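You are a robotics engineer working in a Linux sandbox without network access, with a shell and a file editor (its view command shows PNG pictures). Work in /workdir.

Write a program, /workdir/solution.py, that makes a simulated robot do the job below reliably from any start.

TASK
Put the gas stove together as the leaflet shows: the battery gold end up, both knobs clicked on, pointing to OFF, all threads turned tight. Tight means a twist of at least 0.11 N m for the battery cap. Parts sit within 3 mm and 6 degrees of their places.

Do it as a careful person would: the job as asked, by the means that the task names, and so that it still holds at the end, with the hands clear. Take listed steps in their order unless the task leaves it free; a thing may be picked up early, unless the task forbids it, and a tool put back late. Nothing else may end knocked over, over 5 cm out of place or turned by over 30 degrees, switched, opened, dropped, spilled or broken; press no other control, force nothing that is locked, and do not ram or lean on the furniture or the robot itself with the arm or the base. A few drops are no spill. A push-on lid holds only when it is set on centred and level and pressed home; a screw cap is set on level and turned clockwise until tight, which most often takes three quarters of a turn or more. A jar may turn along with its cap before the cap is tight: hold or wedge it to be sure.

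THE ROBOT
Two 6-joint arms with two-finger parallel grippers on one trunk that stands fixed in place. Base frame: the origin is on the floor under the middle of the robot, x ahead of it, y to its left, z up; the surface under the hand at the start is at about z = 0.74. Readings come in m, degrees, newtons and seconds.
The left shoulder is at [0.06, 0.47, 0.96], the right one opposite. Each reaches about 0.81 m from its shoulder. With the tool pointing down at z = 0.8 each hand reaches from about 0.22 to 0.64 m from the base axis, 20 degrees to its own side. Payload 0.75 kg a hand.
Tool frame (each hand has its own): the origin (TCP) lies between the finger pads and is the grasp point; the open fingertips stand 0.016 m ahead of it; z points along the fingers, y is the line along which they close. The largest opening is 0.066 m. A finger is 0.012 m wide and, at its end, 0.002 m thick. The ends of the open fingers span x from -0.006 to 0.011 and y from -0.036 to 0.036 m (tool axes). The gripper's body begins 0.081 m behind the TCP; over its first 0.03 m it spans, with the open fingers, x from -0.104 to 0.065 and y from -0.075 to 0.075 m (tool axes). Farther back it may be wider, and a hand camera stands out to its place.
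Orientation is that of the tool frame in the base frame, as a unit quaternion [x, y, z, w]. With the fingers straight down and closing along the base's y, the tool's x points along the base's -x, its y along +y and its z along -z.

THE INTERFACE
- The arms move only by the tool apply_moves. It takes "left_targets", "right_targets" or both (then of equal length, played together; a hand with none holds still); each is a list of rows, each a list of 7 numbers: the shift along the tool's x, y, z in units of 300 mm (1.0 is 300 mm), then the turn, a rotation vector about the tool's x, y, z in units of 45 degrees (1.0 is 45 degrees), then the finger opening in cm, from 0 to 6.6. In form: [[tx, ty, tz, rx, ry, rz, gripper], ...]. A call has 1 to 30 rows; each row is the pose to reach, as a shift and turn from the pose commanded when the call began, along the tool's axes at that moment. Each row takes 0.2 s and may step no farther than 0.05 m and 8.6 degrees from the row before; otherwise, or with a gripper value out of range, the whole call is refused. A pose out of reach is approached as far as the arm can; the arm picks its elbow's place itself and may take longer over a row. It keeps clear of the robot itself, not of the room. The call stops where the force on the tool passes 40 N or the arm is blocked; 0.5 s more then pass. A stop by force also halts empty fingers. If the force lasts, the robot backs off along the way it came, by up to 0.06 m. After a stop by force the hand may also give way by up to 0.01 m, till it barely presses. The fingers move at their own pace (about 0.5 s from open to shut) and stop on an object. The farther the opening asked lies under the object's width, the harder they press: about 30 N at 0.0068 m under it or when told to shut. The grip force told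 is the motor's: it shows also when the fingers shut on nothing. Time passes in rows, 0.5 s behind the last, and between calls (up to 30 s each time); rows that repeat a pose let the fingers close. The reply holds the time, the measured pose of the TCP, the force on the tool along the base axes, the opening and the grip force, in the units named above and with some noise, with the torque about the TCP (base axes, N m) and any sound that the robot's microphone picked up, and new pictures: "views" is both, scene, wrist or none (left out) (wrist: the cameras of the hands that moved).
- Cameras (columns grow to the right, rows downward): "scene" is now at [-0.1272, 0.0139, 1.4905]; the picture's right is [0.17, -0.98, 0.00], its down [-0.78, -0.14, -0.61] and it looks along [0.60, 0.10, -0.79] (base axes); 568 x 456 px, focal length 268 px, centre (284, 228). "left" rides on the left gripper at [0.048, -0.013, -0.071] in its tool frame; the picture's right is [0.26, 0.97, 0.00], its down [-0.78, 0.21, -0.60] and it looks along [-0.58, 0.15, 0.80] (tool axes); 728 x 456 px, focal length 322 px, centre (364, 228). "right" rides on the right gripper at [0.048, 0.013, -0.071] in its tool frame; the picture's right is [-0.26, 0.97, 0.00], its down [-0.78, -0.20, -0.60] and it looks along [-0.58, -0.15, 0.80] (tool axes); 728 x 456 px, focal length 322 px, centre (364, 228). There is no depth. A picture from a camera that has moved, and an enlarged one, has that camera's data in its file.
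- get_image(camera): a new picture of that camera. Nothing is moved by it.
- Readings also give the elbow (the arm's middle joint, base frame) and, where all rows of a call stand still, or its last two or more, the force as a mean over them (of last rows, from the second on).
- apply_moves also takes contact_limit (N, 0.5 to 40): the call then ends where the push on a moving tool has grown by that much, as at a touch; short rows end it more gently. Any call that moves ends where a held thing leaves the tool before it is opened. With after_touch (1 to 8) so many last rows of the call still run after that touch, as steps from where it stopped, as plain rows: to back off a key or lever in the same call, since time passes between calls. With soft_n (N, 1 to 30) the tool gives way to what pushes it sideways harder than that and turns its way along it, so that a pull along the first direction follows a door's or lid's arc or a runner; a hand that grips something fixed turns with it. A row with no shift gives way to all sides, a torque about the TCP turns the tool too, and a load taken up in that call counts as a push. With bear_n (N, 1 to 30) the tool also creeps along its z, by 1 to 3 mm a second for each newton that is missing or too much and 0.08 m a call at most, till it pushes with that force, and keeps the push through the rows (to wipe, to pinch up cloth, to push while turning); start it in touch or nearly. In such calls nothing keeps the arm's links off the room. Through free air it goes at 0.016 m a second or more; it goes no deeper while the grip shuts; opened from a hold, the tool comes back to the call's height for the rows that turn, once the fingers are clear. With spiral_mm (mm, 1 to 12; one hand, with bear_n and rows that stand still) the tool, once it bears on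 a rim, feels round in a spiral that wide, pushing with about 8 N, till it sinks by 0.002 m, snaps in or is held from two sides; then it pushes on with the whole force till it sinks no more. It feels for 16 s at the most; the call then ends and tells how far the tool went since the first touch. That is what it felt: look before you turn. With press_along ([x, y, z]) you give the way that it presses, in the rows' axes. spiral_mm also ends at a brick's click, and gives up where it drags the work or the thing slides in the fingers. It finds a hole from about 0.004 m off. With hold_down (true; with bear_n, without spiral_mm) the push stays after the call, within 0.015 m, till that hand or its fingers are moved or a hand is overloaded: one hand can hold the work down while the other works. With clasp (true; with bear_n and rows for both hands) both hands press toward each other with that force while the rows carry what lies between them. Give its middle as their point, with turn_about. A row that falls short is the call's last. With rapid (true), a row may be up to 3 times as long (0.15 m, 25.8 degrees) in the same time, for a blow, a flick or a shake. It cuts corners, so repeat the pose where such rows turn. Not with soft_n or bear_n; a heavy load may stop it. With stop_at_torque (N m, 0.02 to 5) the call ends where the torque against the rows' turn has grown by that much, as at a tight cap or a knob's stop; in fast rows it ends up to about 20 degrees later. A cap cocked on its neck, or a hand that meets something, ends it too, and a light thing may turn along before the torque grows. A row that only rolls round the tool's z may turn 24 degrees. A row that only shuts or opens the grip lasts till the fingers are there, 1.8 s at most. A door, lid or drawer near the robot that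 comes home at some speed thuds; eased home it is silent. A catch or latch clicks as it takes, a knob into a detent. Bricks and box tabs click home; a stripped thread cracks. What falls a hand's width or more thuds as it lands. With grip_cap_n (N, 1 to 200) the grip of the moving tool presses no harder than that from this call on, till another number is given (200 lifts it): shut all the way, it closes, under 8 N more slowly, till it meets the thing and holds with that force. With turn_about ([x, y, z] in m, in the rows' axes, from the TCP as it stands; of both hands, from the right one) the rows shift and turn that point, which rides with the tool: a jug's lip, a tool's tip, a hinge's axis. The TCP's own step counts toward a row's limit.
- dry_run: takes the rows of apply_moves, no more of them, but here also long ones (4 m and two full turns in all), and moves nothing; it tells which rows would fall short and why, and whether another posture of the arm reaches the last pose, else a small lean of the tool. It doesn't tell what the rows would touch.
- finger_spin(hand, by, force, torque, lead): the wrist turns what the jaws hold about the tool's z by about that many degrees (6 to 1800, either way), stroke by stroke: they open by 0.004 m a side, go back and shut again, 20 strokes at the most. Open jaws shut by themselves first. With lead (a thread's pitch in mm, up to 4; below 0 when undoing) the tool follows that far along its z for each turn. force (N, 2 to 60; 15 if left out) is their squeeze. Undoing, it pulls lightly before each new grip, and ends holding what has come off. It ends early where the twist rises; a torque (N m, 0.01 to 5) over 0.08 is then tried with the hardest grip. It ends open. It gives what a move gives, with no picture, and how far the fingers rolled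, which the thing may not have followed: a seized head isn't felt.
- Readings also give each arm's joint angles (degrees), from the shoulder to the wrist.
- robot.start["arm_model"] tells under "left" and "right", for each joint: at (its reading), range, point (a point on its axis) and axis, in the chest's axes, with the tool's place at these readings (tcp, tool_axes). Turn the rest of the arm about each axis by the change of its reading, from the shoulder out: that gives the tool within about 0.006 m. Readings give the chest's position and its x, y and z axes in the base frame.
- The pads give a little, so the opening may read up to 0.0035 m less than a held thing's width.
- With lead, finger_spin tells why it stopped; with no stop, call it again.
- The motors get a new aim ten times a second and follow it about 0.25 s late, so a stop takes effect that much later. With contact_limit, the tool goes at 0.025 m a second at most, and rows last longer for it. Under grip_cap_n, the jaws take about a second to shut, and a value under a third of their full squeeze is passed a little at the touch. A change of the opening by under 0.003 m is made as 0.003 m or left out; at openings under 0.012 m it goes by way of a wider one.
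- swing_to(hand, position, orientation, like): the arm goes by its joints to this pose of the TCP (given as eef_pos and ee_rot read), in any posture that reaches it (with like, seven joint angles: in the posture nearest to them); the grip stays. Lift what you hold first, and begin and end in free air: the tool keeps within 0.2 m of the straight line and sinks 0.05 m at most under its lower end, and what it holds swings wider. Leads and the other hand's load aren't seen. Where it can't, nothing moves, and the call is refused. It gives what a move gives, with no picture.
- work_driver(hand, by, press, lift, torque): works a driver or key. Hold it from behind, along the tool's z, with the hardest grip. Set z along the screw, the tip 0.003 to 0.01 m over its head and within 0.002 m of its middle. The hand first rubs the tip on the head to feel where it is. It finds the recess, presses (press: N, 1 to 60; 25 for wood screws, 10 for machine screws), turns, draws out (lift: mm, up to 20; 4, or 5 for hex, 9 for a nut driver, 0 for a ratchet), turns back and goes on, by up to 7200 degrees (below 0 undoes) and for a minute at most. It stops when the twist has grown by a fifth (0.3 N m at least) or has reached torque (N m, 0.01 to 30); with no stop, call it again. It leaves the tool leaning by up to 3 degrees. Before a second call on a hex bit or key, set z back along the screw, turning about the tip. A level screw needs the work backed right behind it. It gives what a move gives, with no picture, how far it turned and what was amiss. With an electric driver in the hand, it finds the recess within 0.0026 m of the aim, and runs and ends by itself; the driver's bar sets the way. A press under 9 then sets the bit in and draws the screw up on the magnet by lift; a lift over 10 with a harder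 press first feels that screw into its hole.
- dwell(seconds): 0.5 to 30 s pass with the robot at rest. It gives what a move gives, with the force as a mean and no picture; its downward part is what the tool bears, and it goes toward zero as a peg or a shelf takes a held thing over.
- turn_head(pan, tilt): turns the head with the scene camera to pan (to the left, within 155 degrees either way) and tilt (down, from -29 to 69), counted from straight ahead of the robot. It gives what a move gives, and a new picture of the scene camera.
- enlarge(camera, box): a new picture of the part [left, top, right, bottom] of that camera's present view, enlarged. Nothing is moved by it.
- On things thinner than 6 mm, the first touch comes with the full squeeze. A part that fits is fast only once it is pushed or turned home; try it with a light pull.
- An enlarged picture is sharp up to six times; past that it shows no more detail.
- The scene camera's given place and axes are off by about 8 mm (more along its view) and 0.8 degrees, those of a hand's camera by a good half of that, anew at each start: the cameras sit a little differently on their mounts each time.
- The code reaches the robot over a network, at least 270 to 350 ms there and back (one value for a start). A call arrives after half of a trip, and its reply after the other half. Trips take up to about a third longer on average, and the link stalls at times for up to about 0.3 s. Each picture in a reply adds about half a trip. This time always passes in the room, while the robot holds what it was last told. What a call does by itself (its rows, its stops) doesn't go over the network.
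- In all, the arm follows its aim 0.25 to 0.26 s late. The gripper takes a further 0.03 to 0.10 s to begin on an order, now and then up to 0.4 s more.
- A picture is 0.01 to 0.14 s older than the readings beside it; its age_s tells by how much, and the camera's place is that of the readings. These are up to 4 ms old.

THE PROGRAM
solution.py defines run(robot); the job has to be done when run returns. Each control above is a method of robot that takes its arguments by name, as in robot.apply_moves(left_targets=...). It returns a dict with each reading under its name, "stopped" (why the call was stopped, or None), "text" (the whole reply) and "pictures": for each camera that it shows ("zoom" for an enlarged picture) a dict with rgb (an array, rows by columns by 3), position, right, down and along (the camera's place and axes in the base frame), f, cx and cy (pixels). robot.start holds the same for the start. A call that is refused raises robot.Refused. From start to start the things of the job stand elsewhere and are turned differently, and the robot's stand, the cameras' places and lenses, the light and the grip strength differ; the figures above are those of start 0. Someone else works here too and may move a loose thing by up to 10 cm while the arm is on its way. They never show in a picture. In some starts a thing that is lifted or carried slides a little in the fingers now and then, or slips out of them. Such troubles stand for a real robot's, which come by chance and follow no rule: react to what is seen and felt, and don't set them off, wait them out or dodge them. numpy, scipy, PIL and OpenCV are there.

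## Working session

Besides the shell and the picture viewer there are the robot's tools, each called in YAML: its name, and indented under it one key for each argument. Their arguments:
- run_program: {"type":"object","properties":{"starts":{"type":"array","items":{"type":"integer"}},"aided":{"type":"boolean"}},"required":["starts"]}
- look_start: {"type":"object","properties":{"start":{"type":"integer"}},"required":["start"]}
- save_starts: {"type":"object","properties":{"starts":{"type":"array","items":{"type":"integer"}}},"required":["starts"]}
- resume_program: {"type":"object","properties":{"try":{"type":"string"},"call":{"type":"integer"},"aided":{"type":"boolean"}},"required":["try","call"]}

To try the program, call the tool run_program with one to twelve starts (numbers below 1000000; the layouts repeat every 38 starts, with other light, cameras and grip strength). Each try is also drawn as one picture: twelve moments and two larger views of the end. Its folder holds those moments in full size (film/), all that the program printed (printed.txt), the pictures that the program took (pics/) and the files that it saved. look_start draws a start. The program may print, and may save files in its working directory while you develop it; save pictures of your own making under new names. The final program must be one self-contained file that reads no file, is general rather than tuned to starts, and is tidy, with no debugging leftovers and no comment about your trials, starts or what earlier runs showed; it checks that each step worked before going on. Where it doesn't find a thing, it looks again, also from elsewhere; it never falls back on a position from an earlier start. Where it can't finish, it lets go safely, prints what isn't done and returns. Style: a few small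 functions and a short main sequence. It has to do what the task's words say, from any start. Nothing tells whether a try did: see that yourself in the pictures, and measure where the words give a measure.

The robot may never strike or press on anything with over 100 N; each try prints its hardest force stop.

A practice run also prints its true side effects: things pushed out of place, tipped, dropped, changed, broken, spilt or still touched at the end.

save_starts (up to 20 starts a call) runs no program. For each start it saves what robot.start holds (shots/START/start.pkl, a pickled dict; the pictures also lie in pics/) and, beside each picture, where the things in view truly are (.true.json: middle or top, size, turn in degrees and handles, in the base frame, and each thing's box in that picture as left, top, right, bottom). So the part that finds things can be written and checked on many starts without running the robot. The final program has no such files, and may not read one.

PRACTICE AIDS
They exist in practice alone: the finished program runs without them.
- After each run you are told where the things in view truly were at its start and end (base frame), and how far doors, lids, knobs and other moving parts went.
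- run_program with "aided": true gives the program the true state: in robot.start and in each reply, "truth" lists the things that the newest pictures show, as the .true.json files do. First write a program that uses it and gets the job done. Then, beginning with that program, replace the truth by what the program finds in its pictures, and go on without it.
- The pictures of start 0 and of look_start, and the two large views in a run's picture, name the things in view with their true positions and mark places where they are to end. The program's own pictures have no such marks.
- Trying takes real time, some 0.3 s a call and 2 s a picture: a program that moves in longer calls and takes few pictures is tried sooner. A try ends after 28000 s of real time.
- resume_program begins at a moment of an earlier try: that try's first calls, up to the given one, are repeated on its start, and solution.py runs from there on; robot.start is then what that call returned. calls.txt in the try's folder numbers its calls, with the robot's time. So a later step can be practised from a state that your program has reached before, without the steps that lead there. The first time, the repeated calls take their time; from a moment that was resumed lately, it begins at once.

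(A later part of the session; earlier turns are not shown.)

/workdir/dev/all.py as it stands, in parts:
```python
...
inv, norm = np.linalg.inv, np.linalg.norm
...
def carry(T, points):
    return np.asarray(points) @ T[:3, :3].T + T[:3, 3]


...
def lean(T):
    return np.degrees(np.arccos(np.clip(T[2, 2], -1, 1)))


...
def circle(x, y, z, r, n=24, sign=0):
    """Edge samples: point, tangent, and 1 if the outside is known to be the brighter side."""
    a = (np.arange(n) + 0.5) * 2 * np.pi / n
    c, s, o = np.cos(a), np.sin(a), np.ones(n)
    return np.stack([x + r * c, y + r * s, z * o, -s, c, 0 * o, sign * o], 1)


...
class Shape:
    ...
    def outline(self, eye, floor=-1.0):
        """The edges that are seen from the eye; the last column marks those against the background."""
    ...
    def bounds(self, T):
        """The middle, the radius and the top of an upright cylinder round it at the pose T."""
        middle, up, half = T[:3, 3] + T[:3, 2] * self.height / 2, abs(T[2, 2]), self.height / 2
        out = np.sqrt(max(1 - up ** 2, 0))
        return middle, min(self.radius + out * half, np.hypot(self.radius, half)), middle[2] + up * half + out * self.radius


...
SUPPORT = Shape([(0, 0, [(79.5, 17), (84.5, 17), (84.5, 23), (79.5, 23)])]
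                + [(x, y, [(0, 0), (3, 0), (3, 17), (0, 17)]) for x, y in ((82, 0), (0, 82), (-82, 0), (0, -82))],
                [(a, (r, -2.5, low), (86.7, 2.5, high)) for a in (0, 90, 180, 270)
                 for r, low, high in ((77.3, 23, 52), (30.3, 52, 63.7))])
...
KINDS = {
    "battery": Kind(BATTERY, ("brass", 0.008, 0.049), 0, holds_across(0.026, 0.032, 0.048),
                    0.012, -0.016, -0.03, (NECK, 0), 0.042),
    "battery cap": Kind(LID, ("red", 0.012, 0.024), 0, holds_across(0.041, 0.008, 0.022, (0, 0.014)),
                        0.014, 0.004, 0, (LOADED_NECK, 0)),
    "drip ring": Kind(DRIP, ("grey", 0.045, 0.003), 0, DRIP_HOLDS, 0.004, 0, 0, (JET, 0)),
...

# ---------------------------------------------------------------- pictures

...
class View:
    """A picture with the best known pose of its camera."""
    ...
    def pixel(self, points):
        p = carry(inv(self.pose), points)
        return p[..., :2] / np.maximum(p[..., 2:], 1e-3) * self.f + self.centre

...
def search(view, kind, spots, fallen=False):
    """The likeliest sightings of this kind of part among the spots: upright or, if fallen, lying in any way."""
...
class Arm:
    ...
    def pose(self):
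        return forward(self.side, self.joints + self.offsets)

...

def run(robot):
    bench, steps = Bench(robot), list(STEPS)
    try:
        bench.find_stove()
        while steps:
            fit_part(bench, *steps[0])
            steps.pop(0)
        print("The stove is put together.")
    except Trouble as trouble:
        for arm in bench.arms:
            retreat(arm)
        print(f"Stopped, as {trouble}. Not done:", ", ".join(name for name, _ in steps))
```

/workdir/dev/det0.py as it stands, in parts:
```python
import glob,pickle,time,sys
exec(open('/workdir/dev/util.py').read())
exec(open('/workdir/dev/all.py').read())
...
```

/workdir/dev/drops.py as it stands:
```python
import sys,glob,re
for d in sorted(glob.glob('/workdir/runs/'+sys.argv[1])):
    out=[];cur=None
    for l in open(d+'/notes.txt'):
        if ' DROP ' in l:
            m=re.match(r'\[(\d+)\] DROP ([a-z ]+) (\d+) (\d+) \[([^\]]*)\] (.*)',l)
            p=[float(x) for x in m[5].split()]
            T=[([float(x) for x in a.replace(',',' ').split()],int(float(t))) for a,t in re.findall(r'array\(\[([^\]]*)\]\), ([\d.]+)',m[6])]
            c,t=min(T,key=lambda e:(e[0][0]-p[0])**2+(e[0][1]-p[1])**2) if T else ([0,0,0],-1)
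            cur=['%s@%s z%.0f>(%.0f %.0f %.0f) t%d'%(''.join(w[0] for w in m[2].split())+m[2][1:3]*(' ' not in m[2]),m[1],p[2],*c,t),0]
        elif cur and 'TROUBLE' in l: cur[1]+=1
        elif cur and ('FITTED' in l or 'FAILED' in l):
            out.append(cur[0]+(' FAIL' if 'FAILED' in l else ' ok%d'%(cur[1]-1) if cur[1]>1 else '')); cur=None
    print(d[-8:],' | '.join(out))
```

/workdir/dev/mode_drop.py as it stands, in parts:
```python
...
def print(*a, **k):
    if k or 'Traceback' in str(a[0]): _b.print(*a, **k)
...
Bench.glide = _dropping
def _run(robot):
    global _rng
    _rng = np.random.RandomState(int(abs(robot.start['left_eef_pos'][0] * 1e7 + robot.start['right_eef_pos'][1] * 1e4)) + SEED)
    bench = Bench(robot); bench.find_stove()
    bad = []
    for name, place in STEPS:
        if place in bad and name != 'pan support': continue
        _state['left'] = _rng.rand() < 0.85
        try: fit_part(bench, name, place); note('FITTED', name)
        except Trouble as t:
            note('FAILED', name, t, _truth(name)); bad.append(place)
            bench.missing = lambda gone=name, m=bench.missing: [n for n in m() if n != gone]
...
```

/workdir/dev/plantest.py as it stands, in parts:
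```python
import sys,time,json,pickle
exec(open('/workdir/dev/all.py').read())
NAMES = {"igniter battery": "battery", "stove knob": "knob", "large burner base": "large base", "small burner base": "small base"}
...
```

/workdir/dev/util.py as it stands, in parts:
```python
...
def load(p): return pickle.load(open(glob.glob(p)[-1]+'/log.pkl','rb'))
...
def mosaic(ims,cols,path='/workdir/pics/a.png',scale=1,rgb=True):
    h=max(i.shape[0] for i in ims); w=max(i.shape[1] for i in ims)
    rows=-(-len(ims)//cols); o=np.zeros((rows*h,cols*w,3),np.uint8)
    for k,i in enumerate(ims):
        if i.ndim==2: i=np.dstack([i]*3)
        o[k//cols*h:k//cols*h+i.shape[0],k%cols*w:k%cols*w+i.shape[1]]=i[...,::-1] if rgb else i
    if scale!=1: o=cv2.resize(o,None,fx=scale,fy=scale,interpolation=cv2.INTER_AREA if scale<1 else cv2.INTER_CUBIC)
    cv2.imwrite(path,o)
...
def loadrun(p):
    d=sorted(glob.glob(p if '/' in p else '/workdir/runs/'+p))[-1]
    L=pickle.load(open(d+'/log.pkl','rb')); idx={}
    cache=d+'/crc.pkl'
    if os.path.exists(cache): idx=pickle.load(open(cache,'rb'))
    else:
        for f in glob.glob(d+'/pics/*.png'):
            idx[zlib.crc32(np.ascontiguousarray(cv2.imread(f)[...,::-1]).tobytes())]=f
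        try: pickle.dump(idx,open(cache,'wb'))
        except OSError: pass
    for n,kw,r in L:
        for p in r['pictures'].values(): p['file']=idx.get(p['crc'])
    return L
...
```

run_program:
  starts: [0,4,6,8,11,13]
  aided: true

```text
start 0: the program ran to its end; ended at 1695 s after 841 calls; force stops 0; side effects: none; picture: runs/017_start0/film.png
truly, at the start (base frame, m): drip ring middle [0.429, -0.276, 0.748], turned 104.0 degrees; large burner base middle [0.228, -0.258, 0.752], turned 91.0 degrees; large flame ring middle [0.506, -0.423, 0.749], turned -97.0 degrees; large burner cap middle [0.299, -0.307, 0.748], turned 85.0 degrees; pan support middle [0.663, -0.337, 0.772], turned -168.0 degrees; drip ring middle [0.492, 0.488, 0.748], turned -159.0 degrees; small burner base middle [0.252, 0.455, 0.752], turned 163.0 degrees; small flame ring middle [0.306, 0.579, 0.749], turned -170.0 degrees; small burner cap middle [0.352, 0.404, 0.748], turned -57.0 degrees; pan support middle [0.735, 0.396, 0.772], turned -114.0 degrees; igniter battery middle [0.264, 0.379, 0.765], turned 71.0 degrees; stove knob middle [0.291, 0.193, 0.754], turned -68.0 degrees; stove knob middle [0.256, 0.079, 0.754], turned 26.0 degrees; battery cap middle [0.253, -0.047, 0.752], turned 34.0 degrees; gas stove middle [0.465, 0.089, 0.785], turned -90.0 degrees
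truly, at the end (base frame, m): drip ring middle [0.489, -0.036, 0.818], turned 169.0 degrees; large burner base middle [0.491, 0.235, 0.826], turned 63.0 degrees; large flame ring middle [0.49, 0.235, 0.84], turned 4.0 degrees; large burner cap middle [0.49, 0.235, 0.85], turned 52.0 degrees; pan support middle [0.534, -0.179, 0.802], turned -172.0 degrees; drip ring middle [0.489, 0.235, 0.818], turned -123.0 degrees; small burner base middle [0.412, 0.128, 0.822], turned -141.0 degrees; small flame ring middle [0.306, 0.579, 0.749], turned -170.0 degrees; small burner cap middle [0.352, 0.404, 0.748], turned -57.0 degrees; pan support middle [0.491, 0.233, 0.835], turned -90.0 degrees; stove knob middle [0.365, 0.161, 0.824], turned -91.0 degrees; stove knob middle [0.365, 0.039, 0.824], turned -90.0 degrees; battery cap middle [0.535, 0.1, 0.822], turned 99.0 degrees

start 4: the program ran to its end; ended at 2032 s after 958 calls; force stops 0; side effects: none; picture: runs/017_start4/film.png
truly, at the start (base frame, m): drip ring middle [0.445, -0.328, 0.748], turned -101.0 degrees; large burner base middle [0.428, -0.5, 0.752], turned -99.0 degrees; large flame ring middle [0.287, -0.32, 0.749], turned 120.0 degrees; large burner cap middle [0.328, -0.087, 0.748], turned 60.0 degrees; pan support middle [0.656, -0.378, 0.772], turned 5.0 degrees; drip ring middle [0.473, 0.444, 0.748], turned -123.0 degrees; small burner base middle [0.324, 0.378, 0.752], turned 12.0 degrees; small flame ring middle [0.297, 0.487, 0.749], turned 7.0 degrees; small burner cap middle [0.328, 0.194, 0.748], turned 15.0 degrees; pan support middle [0.71, 0.41, 0.772], turned 96.0 degrees; igniter battery middle [0.276, 0.144, 0.765], turned 104.0 degrees; stove knob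 middle [0.301, 0.001, 0.754], turned 123.0 degrees; stove knob middle [0.328, 0.098, 0.754], turned -100.0 degrees; battery cap middle [0.29, -0.188, 0.752], turned 23.0 degrees; gas stove middle [0.515, 0.039, 0.785], turned -90.0 degrees
truly, at the end (base frame, m): drip ring middle [0.541, -0.084, 0.818], turned -9.0 degrees; large burner base middle [0.54, 0.186, 0.826], turned -17.0 degrees; large flame ring middle [0.539, 0.189, 0.846], turned 127.0 degrees; large burner cap middle [0.538, 0.191, 0.855], turned 146.0 degrees; pan support middle [0.565, 0.166, 0.853], turned -13.0 degrees; drip ring middle [0.539, 0.186, 0.818], turned -133.0 degrees; small burner base middle [0.539, -0.084, 0.826], turned -88.0 degrees; small flame ring middle [0.538, -0.084, 0.84], turned -119.0 degrees; small burner cap middle [0.538, -0.084, 0.85], turned -2.0 degrees; pan support middle [0.539, 0.247, 0.843], turned 86.0 degrees; stove knob middle [0.415, -0.011, 0.824], turned -89.0 degrees; stove knob middle [0.415, 0.111, 0.824], turned -89.0 degrees; battery cap middle [0.585, 0.05, 0.822], turned 58.0 degrees

start 6: the program ran to its end; ended at 1680 s after 822 calls; force stops 0; side effects: none; picture: runs/017_start6/film.png
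truly, at the start (base frame, m): drip ring middle [0.485, -0.479, 0.748], turned -79.0 degrees; large burner base middle [0.375, -0.332, 0.752], turned 83.0 degrees; large flame ring middle [0.341, -0.51, 0.749], turned 176.0 degrees; large burner cap middle [0.468, -0.314, 0.748], turned 96.0 degrees; pan support middle [0.723, -0.428, 0.772], turned 4.0 degrees; drip ring middle [0.46, 0.479, 0.748], turned 1.0 degrees; small burner base middle [0.593, 0.31, 0.752], turned -10.0 degrees; small flame ring middle [0.602, 0.502, 0.749], turned 160.0 degrees; small burner cap middle [0.396, 0.344, 0.748], turned 179.0 degrees; pan support middle [0.771, 0.444, 0.772], turned -81.0 degrees; igniter battery middle [0.389, 0.154, 0.765], turned -57.0 degrees; stove knob middle [0.371, 0.01, 0.754], turned 176.0 degrees; stove knob middle [0.325, -0.083, 0.754], turned 159.0 degrees; battery cap middle [0.378, -0.217, 0.752], turned 94.0 degrees; gas stove middle [0.565, -0.011, 0.785], turned -90.0 degrees
truly, at the end (base frame, m): drip ring middle [0.591, -0.135, 0.818], turned 40.0 degrees; large burner base middle [0.589, 0.135, 0.826], turned 77.0 degrees; large flame ring middle [0.589, 0.134, 0.84], turned -30.0 degrees; large burner cap middle [0.589, 0.133, 0.85], turned 104.0 degrees; pan support middle [0.591, 0.137, 0.835], turned 90.0 degrees; drip ring middle [0.59, 0.134, 0.818], turned -160.0 degrees; small burner base middle [0.555, 0.527, 0.762], turned -125.0 degrees; small flame ring middle [0.602, 0.502, 0.749], turned 160.0 degrees; small burner cap middle [0.396, 0.344, 0.748], turned 179.0 degrees; pan support middle [0.621, 0.289, 0.802], turned -90.0 degrees; stove knob middle [0.465, 0.061, 0.824], turned -90.0 degrees; stove knob middle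 [0.465, -0.061, 0.824], turned -89.0 degrees; battery cap middle [0.635, 0.0, 0.822], turned 176.0 degrees

start 8: the program ran to its end; ended at 1839 s after 870 calls; force stops 0; side effects: none; picture: runs/017_start8/film.png
truly, at the start (base frame, m): drip ring middle [0.372, -0.476, 0.748], turned -104.0 degrees; large burner base middle [0.27, -0.177, 0.752], turned -103.0 degrees; large flame ring middle [0.305, -0.314, 0.749], turned 173.0 degrees; large burner cap middle [0.267, -0.064, 0.748], turned 91.0 degrees; pan support middle [0.668, -0.391, 0.772], turned -5.0 degrees; drip ring middle [0.495, 0.504, 0.748], turned 155.0 degrees; small burner base middle [0.374, 0.358, 0.752], turned 19.0 degrees; small flame ring middle [0.264, 0.454, 0.749], turned 172.0 degrees; small burner cap middle [0.246, 0.113, 0.748], turned -141.0 degrees; pan support middle [0.765, 0.39, 0.772], turned -131.0 degrees; igniter battery middle [0.258, 0.178, 0.765], turned -94.0 degrees; stove knob middle [0.218, 0.023, 0.754], turned -95.0 degrees; stove knob middle [0.286, 0.034, 0.754], turned 84.0 degrees; battery cap middle [0.497, -0.34, 0.752], turned -151.0 degrees; gas stove middle [0.465, 0.039, 0.785], turned -90.0 degrees
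truly, at the end (base frame, m): drip ring middle [0.489, -0.084, 0.818], turned -31.0 degrees; large burner base middle [0.49, 0.186, 0.826], turned -62.0 degrees; large flame ring middle [0.49, 0.187, 0.84], turned -52.0 degrees; large burner cap middle [0.491, 0.187, 0.85], turned 105.0 degrees; pan support middle [0.492, 0.186, 0.835], turned -1.0 degrees; drip ring middle [0.491, 0.184, 0.818], turned -148.0 degrees; small burner base middle [0.491, -0.085, 0.826], turned 64.0 degrees; small flame ring middle [0.491, -0.085, 0.84], turned -68.0 degrees; small burner cap middle [0.49, -0.085, 0.85], turned 144.0 degrees; pan support middle [0.452, 0.345, 0.802], turned -177.0 degrees; stove knob middle [0.365, 0.111, 0.824], turned -90.0 degrees; battery cap middle [0.535, 0.05, 0.822], turned -172.0 degrees; puttu barrel middle [0.455, -0.89, 0.808], turned -90.0 degrees; puttu barrel middle [0.37, -0.93, 0.808], turned -90.0 degrees

start 11: the program ran to its end; ended at 1576 s after 827 calls; force stops 0; side effects: none; picture: runs/017_start11/film.png
truly, at the start (base frame, m): drip ring middle [0.427, -0.372, 0.748], turned -71.0 degrees; large burner base middle [0.262, -0.246, 0.752], turned -170.0 degrees; large flame ring middle [0.267, -0.343, 0.749], turned -60.0 degrees; large burner cap middle [0.241, -0.167, 0.748], turned -95.0 degrees; pan support middle [0.669, -0.385, 0.772], turned -135.0 degrees; drip ring middle [0.479, 0.482, 0.748], turned -30.0 degrees; small burner base middle [0.293, 0.4, 0.752], turned -65.0 degrees; small flame ring middle [0.283, 0.532, 0.749], turned -65.0 degrees; small burner cap middle [0.244, 0.149, 0.748], turned 0.0 degrees; pan support middle [0.718, 0.531, 0.772], turned 162.0 degrees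; igniter battery middle [0.353, 0.355, 0.765], turned -92.0 degrees; stove knob middle [0.262, -0.014, 0.754], turned -48.0 degrees; stove knob middle [0.266, 0.072, 0.754], turned 89.0 degrees; battery cap middle [0.256, -0.094, 0.752], turned -132.0 degrees; gas stove middle [0.465, 0.039, 0.785], turned -90.0 degrees; stove leaflet middle [0.779, 0.065, 0.873], turned -77.0 degrees
truly, at the end (base frame, m): drip ring middle [0.489, -0.085, 0.818], turned -44.0 degrees; large burner base middle [0.489, 0.185, 0.826], turned -100.0 degrees; large flame ring middle [0.488, 0.186, 0.84], turned -103.0 degrees; large burner cap middle [0.488, 0.186, 0.85], turned 156.0 degrees; pan support middle [0.504, -0.159, 0.847], turned -102.0 degrees; drip ring middle [0.489, 0.186, 0.818], turned -46.0 degrees; small burner base middle [0.491, -0.085, 0.826], turned -95.0 degrees; small flame ring middle [0.491, -0.085, 0.84], turned 2.0 degrees; small burner cap middle [0.49, -0.085, 0.85], turned -37.0 degrees; pan support middle [0.488, 0.187, 0.835], turned 90.0 degrees; stove knob middle [0.365, -0.011, 0.824], turned -89.0 degrees; stove knob middle [0.365, 0.111, 0.824], turned -91.0 degrees; battery cap middle [0.535, 0.05, 0.822], turned -81.0 degrees

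start 13: the program ran to its end; ended at 2405 s after 1048 calls; force stops 0; side effects: none; picture: runs/017_start13/film.png
truly, at the start (base frame, m): drip ring middle [0.468, -0.373, 0.748], turned -82.0 degrees; large burner base middle [0.463, -0.516, 0.752], turned -58.0 degrees; large flame ring middle [0.319, -0.367, 0.749], turned 167.0 degrees; large burner cap middle [0.299, -0.196, 0.748], turned -36.0 degrees; pan support middle [0.724, -0.415, 0.772], turned -96.0 degrees; drip ring middle [0.456, 0.369, 0.748], turned -157.0 degrees; small burner base middle [0.325, 0.313, 0.752], turned 67.0 degrees; small flame ring middle [0.624, 0.32, 0.749], turned -36.0 degrees; small burner cap middle [0.333, 0.175, 0.748], turned 152.0 degrees; pan support middle [0.782, 0.31, 0.772], turned -170.0 degrees; igniter battery middle [0.333, 0.117, 0.765], turned 174.0 degrees; stove knob middle [0.311, -0.048, 0.754], turned 156.0 degrees; stove knob middle [0.336, 0.028, 0.754], turned 15.0 degrees; battery cap middle [0.293, -0.121, 0.752], turned -83.0 degrees; gas stove middle [0.515, -0.011, 0.785], turned -90.0 degrees
truly, at the end (base frame, m): drip ring middle [0.54, -0.135, 0.818], turned -62.0 degrees; large burner base middle [0.539, 0.135, 0.826], turned 18.0 degrees; large flame ring middle [0.539, 0.135, 0.84], turned -115.0 degrees; large burner cap middle [0.539, 0.136, 0.85], turned 11.0 degrees; pan support middle [0.546, 0.137, 0.849], turned -89.0 degrees; drip ring middle [0.541, 0.136, 0.818], turned -178.0 degrees; small burner base middle [0.54, -0.135, 0.826], turned -57.0 degrees; small flame ring middle [0.539, -0.136, 0.84], turned -153.0 degrees; small burner cap middle [0.539, -0.135, 0.85], turned 8.0 degrees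; pan support middle [0.552, 0.286, 0.802], turned 180.0 degrees; stove knob middle [0.415, -0.062, 0.824], turned -90.0 degrees; stove knob middle [0.415, 0.061, 0.824], turned -89.0 degrees; battery cap middle [0.585, 0.0, 0.822], turned 26.0 degrees
```

```bash
cd /workdir && python dev/drops.py '017*'; grep -h " stove " runs/017*/notes.txt | awk -F'[][]' '{split($3,s," "); split($4,a," "); d=sqrt(a[1]^2+a[2]^2); printf "%.1f/%.2f ", d, s[2]} END{print ""}' | cut -c1-1500
```

```text
7_start0 bat@78 z899>(478 159 835) t0 | bc@126 z874>(258 -53 752) t0 | dr@224 z857>(493 439 748) t0 | dr@269 z856>(440 -235 748) t0 | sb@365 z879>(413 114 822) t0 FAIL | lfr@519 z791>(458 -345 749) t0 | lbc@592 z783>(292 -250 748) t0 | ps@718 z922>(534 -179 802) t36 FAIL | kno@800 z865>(297 67 754) t0
_start11 bc@104 z886>(467 13 822) t0 | dr@212 z853>(485 415 748) t0 | dr@259 z830>(429 -369 748) t0 | lb@307 z857>(282 -211 752) t0 | sb@376 z881>(358 230 822) t0 | sfr@466 z877>(357 414 749) t180 | lbc@530 z860>(0 0 0) t-1 ok1 | sbc@615 z900>(387 14 818) t0 | ps@665 z923>(497 220 844) t1 | ps@708 z945>(504 -159 847) t19 FAIL | kno@761 z879>(334 102 824) t0
_start13 bc@101 z861>(318 -160 759) t155 | dr@251 z849>(470 329 748) t0 | dr@295 z858>(484 -327 748) t0 ok1 | sb@409 z858>(359 179 752) t0 | sfr@528 z894>(482 198 823) t15 | lbc@596 z883>(432 -14 818) t0 | sbc@650 z869>(361 140 748) t180 ok1 | ps@729 z934>(549 287 803) t37 FAIL | kno@952 z880>(395 51 824) t0 | kno@1006 z886>(397 -57 830) t28
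7_start4 bat@73 z903>(469 84 835) t0 | bc@120 z900>(513 -5 822) t0 | dr@249 z853>(477 429 748) t0 | dr@292 z881>(521 -155 827) t11 ok1 | lb@403 z786>(430 -418 752) t0 | lfr@499 z856>(334 -193 749) t0 | sfr@562 z780>(317 425 749) t0 | lbc@627 z902>(480 109 818) t0 | sbc@674 z875>(322 193 748) t0 | ps@722 z916>(545 213 844) t1 FAIL | kno@886 z876>(326 103 754) t0
7_start6 bc@99 z892>(532 -90 822) t0 ok1 | dr@278 z853>(529 328 762) t13 | dr@322 z857>(532 -371 748) t0 | lb@367 z857>(371 -329 752) t0 | sb@436 z868>(555 527 762) t90 FAIL | lfr@502 z882>(460 -66 819) t0 | lbc@549 z860>(464 -344 748) t0 | ps@608 z947>(619 285 802) t37 | kno@700 z899>(402 45 754) t0 | kno@752 z893>(434 -69 824) t0 ok2
7_start8 bat@69 z895>(482 32 823) t90 | bc@124 z862>(504 -258 752) t0 | dr@248 z860>(495 366 748) t0 | dr@292 z781>(399 -393 748) t0 | lb@335 z859>(289 -160 752) t0 | sb@400 z896>(389 335 752) t0 | lfr@448 z851>(306 -311 749) t0 | sfr@522 z897>(459 -47 828) t27 | lbc@569 z881>(367 45 818) t0 | ps@647 z956>(507 253 853) t20 ok1 | kno@823 z883>(365 111 824) t0 FAIL
0.1/0.77 0.1/0.78 0.1/0.78 0.1/0.78 0.1/0.78 0.1/0.82 0.1/0.73 0.1/0.75 0.1/0.71 0.1/0.71 0.1/0.71 0.1/0.70 0.1/0.71 0.1/0.70 0.1/0.70 0.1/0.70 0.1/0.70 0.1/0.71 0.1/0.71 0.1/0.71 0.1/0.71 0.1/0.70 0.1/0.71 0.1/0.70 0.1/0.71 0.1/0.71 0.1/0.63 0.1/0.60 0.1/0.60 0.1/0.58 0.1/0.57 0.1/0.57 0.2/0.96 0.2/0.96 0.2/0.96 0.2/0.96 0.2/0.94 0.2/0.93 0.2/0.93 0.2/0.92 0.2/0.92 0.2/0.92 0.2/0.92 0.2/0.92 0.2/0.92 0.2/0.92 0.2/0.92 0.2/0.92 0.2/0.92 0.2/0.92 0.2/0.92 0.2/0.92 0.2/0.82 0.2/0.79 0.2/0.71 0.3/0.72 0.2/0.70 0.3/0.67 0.1/0.90 0.1/0.90 0.1/0.89 0.2/0.89 0.2/0.92 0.2/0.87 0.2/0.84 0.2/0.84 0.2/0.84 0.2/0.84 0.2/0.84 0.2/0.84 0.2/0.84 0.2/0.80 0.2/0.85 0.2/0.85 0.2/0.85 0.2/0.86 0.2/0.85 0.2/0.86 0.2/0.86 0.2/0.86 0.2/0.86 0.3/0.80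 0.3/0.80 0.3/0.80 0.3/0.80 0.3/0.76 0.3/0.74 0.2/0.88 0.1/0.88 0.1/0.88 0.1/0.88 0.2/0.89 0.2/0.88 0.2/0.85 0.1/0.68 0.2/0.76 0.2/0.81 0.1/0.82 0.1/0.82 0.1/0.82 0.1/0.82 0.1/0.81 0.1/0.82 0.1/0.82 0.1/0.75 0.1/0.81 0.1/0.82 0.1/0.82 0.1/0.78 0.1/0.78 0.1/0.77 0.2/0.77 0.2/0.77 0.2/0.77 0.1/0.74 0.1/0.74 0.1/0.74 0.1/0.68 0.1/0.68 0.3/0.75 0.3/0.76 0.3/0.72 0.2/0.71 0.2/0.68 0.3/0.68 0.3/0.68 0.2/0.66 0.2/0.66 0.3/0.65 0.3/0.64 0.2/0.66 0.2/0.66 0.2/0.66 0.3/0.66 0.4/0.59 0.4/0.59 0.4/0.58 0.3/0.57 0.3/0.57 0.3/0.58 0.3/0.57 0.2/0.95 0.2/0.94 0.2/0.95 0.2/0.94 0.2/0.94 0.2/0.92 0.2/0.91 0.2/0.92 0.2/0.88 0.2/0.89 0.2/0.88 0.2/0.89 0.2/0.88 0.2/0.89 0.2/0.89 0.2/0.89 0.2/0.91 0.2/0.92 0.2/0.92 0.2/0.92 0.2/0.92 0.2/0.86 0.2/0.86 0.1/0.75 0.2/0.75 0.1/0.
```

```bash
cd /workdir && n() { echo "== $1"; grep -v -E "settle|wiggle| stove |stroke" runs/017_start$1/notes.txt | awk -F'[][]' -v a=$2 -v b=$3 '$2>=a && $2<=b' | cut -c1-${4:-175}; }; n 0 355 420; n 0 718 790; n 6 436 470; n 6 608 690; n 8 823 870
```

```text
== 0
[361]   gripped 0.0466 [ 1.06  1.1  -0.62]
[365] DROP small base 19 26 [435.54  64.67 879.26] [(array([413., 114., 822.]), 0, -155.0)]
[365] TROUBLE small base dropped
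[374] trace small base 2724 [177.89 435.26 952.01] [(0.72, 17, 103), (0.7, 17, 103), (0.7, 17, 103)]
[374]   at [225.97 381.21 790.42] 102.8
[374] plan small base left relay 7.9 (0, 0, 0) 105 [237.67 381.03 793.08] 103 [371.24 284.11 833.31] 90
[377]   inspect small base 0.21 [-3.89 12.64  2.45] turn [ 1.96 -1.92  0.  ]
[377] TROUBLE small base it is no longer as it was seen
[387] trace small base 2789 [174.71 435.7  954.11] [(0.72, 18, 103), (0.7, 17, 103), (0.7, 17, 103)]
[387]   at [225.62 385.21 789.87] 103.44
[387] plan small base left relay 8.0 (0, 0, 0) -120 [237.29 385.08 792.66] 103 [386.39 103.95 833.31] 90
[389]   inspect small base 0.0 [-13.31  -9.1    0.7 ] turn [-0.56  0.09 -0.  ]
[389] TROUBLE small base it is no longer as it was seen
[398] trace small base 2748 [174.94 435.41 953.05] [(0.72, 18, 103), (0.71, 18, 103), (0.7, 17, 103)]
[398]   at [225.87 381.38 789.28] 103.42
[398] plan small base left relay 8.8 (0, 0, 0) 120 [237.54 381.29 792.06] 103 [371.24 284.11 833.31] 90
[401]   inspect small base 0.22 [ 0.87  3.06 -0.4 ] turn [-1.69  0.62  0.  ]
[401] TROUBLE small base it is no longer as it was seen
[411] trace small base 2698 [176.02 436.78 955.64] [(0.71, 18, 103), (0.7, 17, 103), (0.69, 16, 103)]
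[411]   at [226.83 393.73 789.89] 103.22
[411] plan small base left relay 8.6 (0, 0, 0) -90 [238.51 393.66 792.63] 103 [386.39 103.95 833.31] 90
[413]   inspect small base 0.64 [-9.29  2.76 -2.87] turn [ -0.2  -11.31  -0.  ]
[414] OUT OF REACH  1.2558]
[415] TROUBLE small base a pose was out of reach
== 0
[718] DROP pan support 18 22 [ 472.99 -106.41  921.82] [(array([ 534., -179.,  802.]), 36, -172.0), (array([491., 233., 835.]), 0, -90.0)]
[718] TROUBLE pan support dropped
[727] trace pan support 11767 [ 507.85 -292.87 1004.12] []
[729] trace pan support 581 [ 575.72 -354.31  990.91] []
[753] FAILED pan support the pan support could not be found [(array([ 534., -179.,  802.]), 36, -172.0), (array([491., 233., 835.]), 0, -90.0)]
[756] plan knob left direct 0.7 (0, 0, 0) 10 [295.26 189.94 739.99] 0 [368.25 157.35 810.  ] 0
[758]   inspect knob 0.86 [-0.43 -1.32 -0.29] turn [ 0.02 -0.01  1.25]
[766]   gripped 0.0108 [ 0.94 -1.63  0.55]
[768]   held 0.83 [ 0.55  0.46 -0.16] [ 0.45 -0.61  1.47]
[768]   seat [-0.19 -0.69  0.21]
[774]   down [1.15 0.09 0.81] [0.2 0.6 2.2]
[775]   down [ 1.37 -0.06 -0.55] [0.  0.2 1.8]
[776]   press [ 1.55 -0.15 -1.06] [-0.4  0.5  5.9] []
[777]   press [ 1.56 -0.33 -1.23] [-0.7  0.5 12.7] []
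[778]   press [ 1.56 -0.41 -1.21] [-3.6  1.5 17.5] []
[779]   press [ 1.56 -0.51 -1.31] [-4.7  3.4 19.4] []
[780]   press [ 1.22 -0.38 -2.31] [-6.2  6.4 27.1] ['heard: snap']
[786]   sits knob 0.79 [ 0.86 -0.95 -0.01] lean 1.54 turn -2.15 33.68 -0.87
[786]   TRUE [ 0.56 -0.95  0.25] 0 -91.0
[786] FITTED knob
[788] plan knob left direct 1.2 (180, 0, 0) 0 [258.25  75.39 740.  ] 0 [367.    33.96 810.  ] 0
[790]   inspect knob 0.89 [ 0.55 -1.26  0.22] turn [ 0.01 -0.02 -0.5 ]
== 6
[436] DROP small base 9 18 [471.39 207.   867.63] [(array([555., 527., 762.]), 90, -125.0)]
[436] TROUBLE small base dropped
[445] trace small base 3386 [496.81 491.1  898.01] []
[447] trace small base 3680 [508.45 290.32 930.56] [(0.65, 14, 70), (0.71, 12, 69)]
[447]   at [602.22 251.33 790.9 ] 70.27
[447] plan small base left relay 10.6 (0, 0, 0) 120 [602.42 262.62 786.85] 70 [476.87   6.72 833.31] 90
[449]   inspect small base 0.12 [ 5.9   0.47 -3.74] turn [-1.34 -0.38  0.  ]
[449] TROUBLE small base it is no longer as it was seen
[458] trace small base 3329 [500.67 490.96 899.29] []
[460] trace small base 3665 [507.71 290.6  929.89] []
[462] trace small base 213 [536.24 266.85 941.82] []
== 6
[608] DROP pan support 16 23 [581.99 258.86 946.81] [(array([ 723., -428.,  772.]), 0, 4.0), (array([619., 285., 802.]), 37, -90.0)]
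[608] TROUBLE pan support dropped
[617] trace pan support 15315 [ 581.21  360.5  1005.22] []
[619] trace pan support 556 [592.36 432.15 990.48] []
[640] plan pan support right direct 6.5 (0, -0.07, 0) 45 [ 719.23 -437.25  739.97] 0 [593.46 128.21 803.  ] 0
[642]   inspect pan support 0.81 [-0.39 -0.05 -0.72] turn [-0.01  0.01  0.35]
[647]   gripped 0.0054 [ 0.31  0.41 -0.08]
[649]   held 0.6 [-0.8  -0.46  0.82] [ 0.15  0.15 -0.29]
[649]   seat [-0.01  0.01  0.  ]
[656]   down [0.63 1.96 2.76] [3.1 2.1 2.5]
[662]   sits pan support 0.83 [1.49 1.18 0.19] lean 0.0829 turn 0.26 216.65 -315.89
[662]   TRUE [1.45 2.15 0.32] 0 90.0
[662] FITTED pan support
[684] FAILED pan support the pan support could not be found [(array([591., 137., 835.]), 0, 90.0), (array([620., 289., 802.]), 37, -90.0)]
[687] plan knob left direct 0.8 (0, 0, 0) 10 [373.   6. 740.] 0 [467.32  56.55 810.  ] 0
[689]   inspect knob 0.84 [-0.79 -0.6   1.4 ] turn [ 0.02 -0.02 -1.56]
== 8
[823] DROP knob 9 11 [369.87  -8.3  882.79] [(array([  98., -136.,   63.]), 90, -55.0), (array([365., 111., 824.]), 0, -90.0)]
[823] TROUBLE knob dropped
[833] trace knob 1163 [185.26  96.35 947.74] [(0.55, -1, 168)]
[833]   at [198.92  38.26 770.07] 167.73
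[833] plan knob right relay 17.4 (0, 0, 0) -135 [196.04  38.78 783.55] 168 [ 369.01 -116.77  827.93] 90
[837]   inspect knob 0.0 [8.18 3.77 0.26] turn [-1.51  2.56  5.99]
[837] TROUBLE knob it is no longer as it was seen
[847] trace knob 1160 [184.1   95.26 947.14] []
[849] trace knob 578 [174.5  109.51 948.58] []
[870] FAILED knob the knob could not be found [(array([365., 111., 824.]), 0, -90.0)]
```

```bash
cd /workdir && n() { echo "== $1"; grep -v -E "settle|wiggle| stove |stroke" runs/017_start$1/notes.txt | awk -F'[][]' -v a=$2 -v b=$3 '$2>=a && $2<=b' | cut -c1-${4:-165}; }; n 11 708 756; n 4 722 880; n 8 647 775; n 13 729 945 | head -60
```

```text
== 11
[708] DROP pan support 18 22 [ 467.53 -128.59  944.62] [(array([ 504., -159.,  847.]), 19, -102.0), (array([488., 187., 835.]), 0, 90.0)]
[708] TROUBLE pan support dropped
[717] trace pan support 12420 [ 496.12 -307.99 1007.51] []
[719] trace pan support 572 [ 581.05 -387.36  993.95] []
[743] FAILED pan support the pan support could not be found [(array([ 504., -159.,  847.]), 19, -102.0), (array([488., 187., 835.]), 0, 90.0)]
[746] plan knob left direct 1.2 (0, 0, 0) 0 [263.01  71.98 740.  ] 0 [361.65 111.21 810.  ] 0
[749]   inspect knob 0.86 [-0.8  -0.78 -0.31] turn [-0.04  0.   -0.63]
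[756]   gripped 0.0108 [-0.05 -0.18 -0.4 ]
== 4
[722] DROP pan support 17 19 [510.95 212.7  915.68] [(array([ 656., -378.,  772.]), 0, 5.0), (array([545., 213., 844.]), 1, 91.0)]
[722] TROUBLE pan support dropped
[731] trace pan support 11801 [538.09 329.08 999.89] []
[733] trace pan support 568 [587.83 407.3  988.58] []
[757] plan pan support right direct 6.9 (0, -0.042, 0) 60 [ 655.09 -379.55  740.  ] 0 [539.9  184.24 803.  ] 0
[759]   inspect pan support 0.0 [-0.12  0.85 -0.46] turn [0.03 0.07 0.17]
[759] TROUBLE pan support it is no longer as it was seen
[768] trace pan support 11672 [540.42 326.98 999.02] []
[771] trace pan support 581 [ 576.8  -380.49  986.41] [(0.85, 187, 0), (0.58, 24, 3), (0.56, -10, 3)]
[771]   at [ 654.6  -379.17  771.65] 0.0
[795] plan pan support right direct 7.1 (0, -0.07, 0) 52 [ 654.6  -379.17  739.8 ] 0 [539.9  184.24 803.  ] 0
[797]   inspect pan support 0.85 [-0.27  0.61 -0.94] turn [ 0.32 -0.23  0.1 ]
[802]   gripped 0.0056 [ 1.17 -1.05 -0.31]
[804]   held 0.15 [ 1.21  0.35 -1.02] [ 0.7  -0.36  0.47]
[804]   seat [-0.   -0.02 -0.02]
[811]   down [ 46.43 -26.13  16.12] [  1.7 -13.4  15.9]
[829]   sits pan support 0.0344 [  9.66 -10.04   0.  ] lean 0.6 turn -0.4 -320.18 -348.5
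[829]   TRUE [ 24.88 -18.89  18.08] 9 -13.0
[829] TROUBLE pan support it does not sit right
[838] trace pan support 12147 [ 521.96  310.5  1001.36] []
[841] trace pan support 9284 [ 553.77 -359.24  978.53] []
[844] trace pan support 478 [ 465.48  211.87 1058.45] []
[868] FAILED pan support the pan support could not be found [(array([565., 166., 853.]), 9, -13.0), (array([539., 247., 843.]), 10, 86.0)]
[871] FAILED pan support the pan support could not be found [(array([565., 166., 853.]), 9, -13.0), (array([539., 247., 843.]), 10, 86.0)]
[873] plan knob left direct 0.4 (0, 0, 0) 0 [328.21  97.49 739.98] 0 [414.64 111.05 810.  ] 0
[875]   inspect knob 0.93 [-1.04  0.87 -0.9 ] turn [0.1  0.02 0.63]
== 8
[647] DROP pan support 18 21 [463.71 216.2  956.44] [(array([ 668., -391.,  772.]), 0, -5.0), (array([507., 253., 853.]), 20, -169.0)]
[647] TROUBLE pan support dropped
[656] trace pan support 12577 [ 549.06  349.68 1040.35] []
[658] trace pan support 554 [577.4  404.63 999.58] []
[679] plan pan support right direct 5.5 (0, -0.042, 0) 52 [ 668.35 -390.84  740.02] 0 [491.77 185.93 803.  ] 0
[681]   inspect pan support 0.0 [-0.93  0.27  0.31] turn [ 0.02 -0.03  0.19]
[681] TROUBLE pan support it is no longer as it was seen
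[690] trace pan support 12642 [ 547.82  348.74 1038.76] []
[693] trace pan support 579 [ 580.15 -383.32  990.96] [(0.84, 232, 1), (0.85, 231, 1), (0.82, 228, 0)]
[693]   at [ 668.19 -390.81  773.21] 0.0
[714] plan pan support right direct 6.1 (0, -0.07, 0) 45 [ 668.19 -390.81  741.36] 0 [491.77 185.93 803.  ] 0
[716]   inspect pan support 0.8 [-0.98 -0.02 -1.06] turn [-0.18  0.   -0.22]
[723]   gripped 0.0055 [-0.12  0.99 -1.72]
[726]   held 0.54 [0.69 0.67 1.15] [ 0.83 -0.69  0.11]
[726]   seat [-0.36  0.08 -0.06]
[733]   down [2.15 1.79 8.26] [-1.2 -4.   7.1]
[745]   sits pan support 0.82 [1.18 1.22 0.23] lean 0.14 turn -0.51 206.31 -291.16
[745]   TRUE [2.16 0.94 0.13] 0 -1.0
[745] FITTED pan support
[767] FAILED pan support the pan support could not be found [(array([492., 186., 835.]), 0, -1.0), (array([452., 345., 802.]), 36, -177.0)]
[770] plan knob left direct 1.4 (0, 0, 0) 0 [287.31  35.97 739.99] 0 [366.36 112.98 810.  ] 0
[773]   inspect knob 0.85 [-0.04 -2.54  0.63] turn [-0.05 -0.01  1.07]
== 13
[729] DROP pan support 19 23 [516.74 180.51 933.85] [(array([ 724., -415.,  772.]), 0, -96.0), (array([549., 287., 803.]), 37, -176.0)]
[729] TROUBLE pan support dropped
[738] trace pan support 13631 [ 556.93  308.04 1003.72] []
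[740] trace pan support 480 [ 428.94  155.96 1060.01] []
[742] trace pan support 183 [ 477.01  196.07 1060.76] []
[744] trace pan support 597 [566.08 338.36 990.15] []
[768] plan pan support right direct 4.4 (0, -0.042, 0) 45 [ 727.96 -420.3   740.02] 0 [544.73 130.11 803.  ] 0
[770]   inspect pan support 0.0 [-1.27  0.14 -3.02] turn [ 0.01  0.   -0.01]
[770] TROUBLE pan support it is no longer as it was seen
[779] trace pan support 13623 [ 557.21  307.66 1004.43] []
[782] trace pan support 580 [ 581.84 -417.16 1002.77] [(0.82, 162, 0), (0.72, 104, 0)]
[782]   at [ 725.76 -420.86  769.05] 0.0
[806] plan pan support right direct 4.7 (0, -0.042, 0) 52 [ 725.76 -420.86  737.2 ] 0 [544.73 130.11 803.  ] 0
[808]   inspect pan support 0.0 [ 1.11  1.08 -0.32] turn [ 0.01 -0.13 -0.14]
[808] TROUBLE pan support it is no longer as it was seen
[817] trace pan support 13629 [ 557.64  308.33 1004.68] []
[819] trace pan support 470 [ 426.68  157.29 1061.33] []
[822] trace pan support 551 [ 582.52 -416.4  1002.88] [(0.67, 78, 0), (0.6, 45, 3)]
[822]   at [ 724.04 -420.33  771.27] 0.0
[846] plan pan support right direct 5.3 (0, -0.07, 0) 45 [ 724.04 -420.33  739.42] 0 [544.73 130.11 803.  ] 0
[848]   inspect pan support 0.8 [ 3.   -0.07 -2.77] turn [-0.12 -0.13 -0.03]
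[855]   gripped 0.0056 [ 0.05 -0.48  0.34]
[858]   held 0.64 [0.91 1.06 1.87] [ 0.4  -1.42  0.38]
[858]   seat [0.18 0.25 0.32]
[865]   down [1.48 2.16 8.44] [-2.3 -0.5  8. ]
[895]   sits pan support 0.21 [11.26  4.55 -0.  ] lean 1.09 turn -0.19 -206.05 -296.66
[895]   TRUE [ 5.97  2.17 14.14] 8 -88.0
[895] TROUBLE pan support it does not sit right
[903] trace pan support 14100 [ 522.34  278.1  1002.54] []
[906] trace pan support 10136 [ 585.56 -412.11 1006.34] []
[909] trace pan support 478 [ 459.9   171.65 1059.95] []
[933] FAILED pan support the pan support could not be found [(array([546., 137., 849.]), 8, -88.0), (array([552., 286., 802.]), 36, 180.0)]
[936] FAILED pan support the pan support could not be found [(array([546., 137., 849.]), 8, -88.0), (array([552., 286., 802.]), 36, 180.0)]
[938] plan knob left direct 3.9 (180, 0, 0) 0 [340.95  23.61 739.99] 0 [419.32  57.17 810.  ] 0
[940]   inspect knob 0.85 [ 0.55  0.93 -0.38] turn [-0.  -0.   0.8]
```

```bash
cd /workdir && export OMP_NUM_THREADS=1 && cat > dev/kp.py <<'E'
# kept trace inputs
exec(open('/workdir/dev/all.py').read().replace('def run(','def _run('))
_code=open('/workdir/dev/all.py').read()
exec(open('/workdir/dev/util.py').read()); exec(_code)
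def note(*a): pass
def show(*a): pass
def kept(pat,name=None):
    out=[]
    for d in sorted(glob.glob('/workdir/runs/'+pat)):
        if not os.path.exists(d+'/kept.pkl'): continue
        L=loadrun(d)
        for k in pickle.load(open(d+'/kept.pkl','rb')):
            if name and name not in k['name']: continue
            k['pic']=list(L[k['call']][2]['pictures'].values())[0]; k['run']=d[-11:].split('/')[-1]
            n=k['name']; c=[t for t in L[0][2]['truth'] if t['name']=='gas stove'][0]['centre']
            tr=[t for t in k['truth'] or [] if t['name'].split()[-1]==n.split()[-1] and t['name'].split()[0] in (n.split()[0],'igniter','stove')]
            k['true']=None
            if len(k['spots']):
                for t in tr:
                    if norm(k['spots'][:,:2]-t['centre'][:2],axis=1).min()<0.012: k['true']=t
            out.append(k)
    return out
def kview(k):
    p=dict(k['pic']); p['rgb']=np.ascontiguousarray(cv2.imread(p['file'])[...,::-1]); v=View(p,k['pose']); v.clear=cv2.imdecode(k['clear'],0); return v
def draw(v,shape,T,im=None,col=(0,255,0)):
    im=(255*(v.rgb/255.)**.7).astype('u1') if im is None else im
    if T is not None:
        for u,w in v.pixel(carry(T,shape.outline(carry(inv(T),v.pose[:3,3]))[:,:3])): cv2.circle(im,(int(u),int(w)),1,col,-1)
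    return im
E
cat > /tmp/a.py <<'E'
exec(open('/workdir/dev/kp.py').read())
import time
K=[k for k in kept('017*','support') if k['true'] and len(k['spots'])>1000]
ims=[];seen=set()
KINDS['pan support']=KINDS['pan support']
painted0=painted
def painted(view,kind,poses): return np.ones(len(poses))
for k in K:
    key=(k['run'],tuple(np.round(k['true']['centre'],2)))
    if key in seen: continue
    seen.add(key)
    v=kview(k); t=time.time(); F=search(v,KINDS[k['name']],k['spots'].astype(float),True); F.sort(key=lambda s:-s.evidence); b=F[0]
    print(k['run'],k['call'],np.array(k['true']['centre'])*1e3,k['true']['tilt'],'|',SUPPORT.bounds(b.pose)[0]*1e3,round(lean(b.pose)),round(b.share,2),round(b.evidence),painted0(v,KINDS[k['name']],[b.pose]),round(time.time()-t))
    im=draw(v,SUPPORT,b.pose); 
    for u,w in v.pixel(k['spots'][::25]+[0,0,.032]): cv2.circle(im,(int(u),int(w)),0,(255,0,0),-1)
    ims.append(im)
mosaic(ims[:8],2)
E
python /tmp/a.py
```

```text
017_start0 727 [ 534. -179.  802.] 36 | [ 531.7  -181.65  800.99] 25 0.47 -14 [0.] 75
017_start11 674 [497. 220. 844.] 1 | [493.65 218.6  849.11] 4 0.57 15 [0.89] 55
017_start11 717 [ 504. -159.  847.] 19 | [ 796.49 -385.2   830.94] 38 0.07 -218 [0.] 82
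017_start13 903 [552. 286. 802.] 36 | [891.18 290.01 821.29] 28 0.4 -161 [0.82] 101
017_start4 731 [545. 213. 844.] 1 | [740.8  295.16 818.09] 40 0.12 -325 [0.08] 69
017_start4 838 [539. 247. 843.] 10 | [836.79 386.76 832.37] 36 0.23 -205 [0.12] 67
017_start6 617 [619. 285. 802.] 37 | [618.01 272.86 800.1 ] 22 0.5 0 [0.] 82
```

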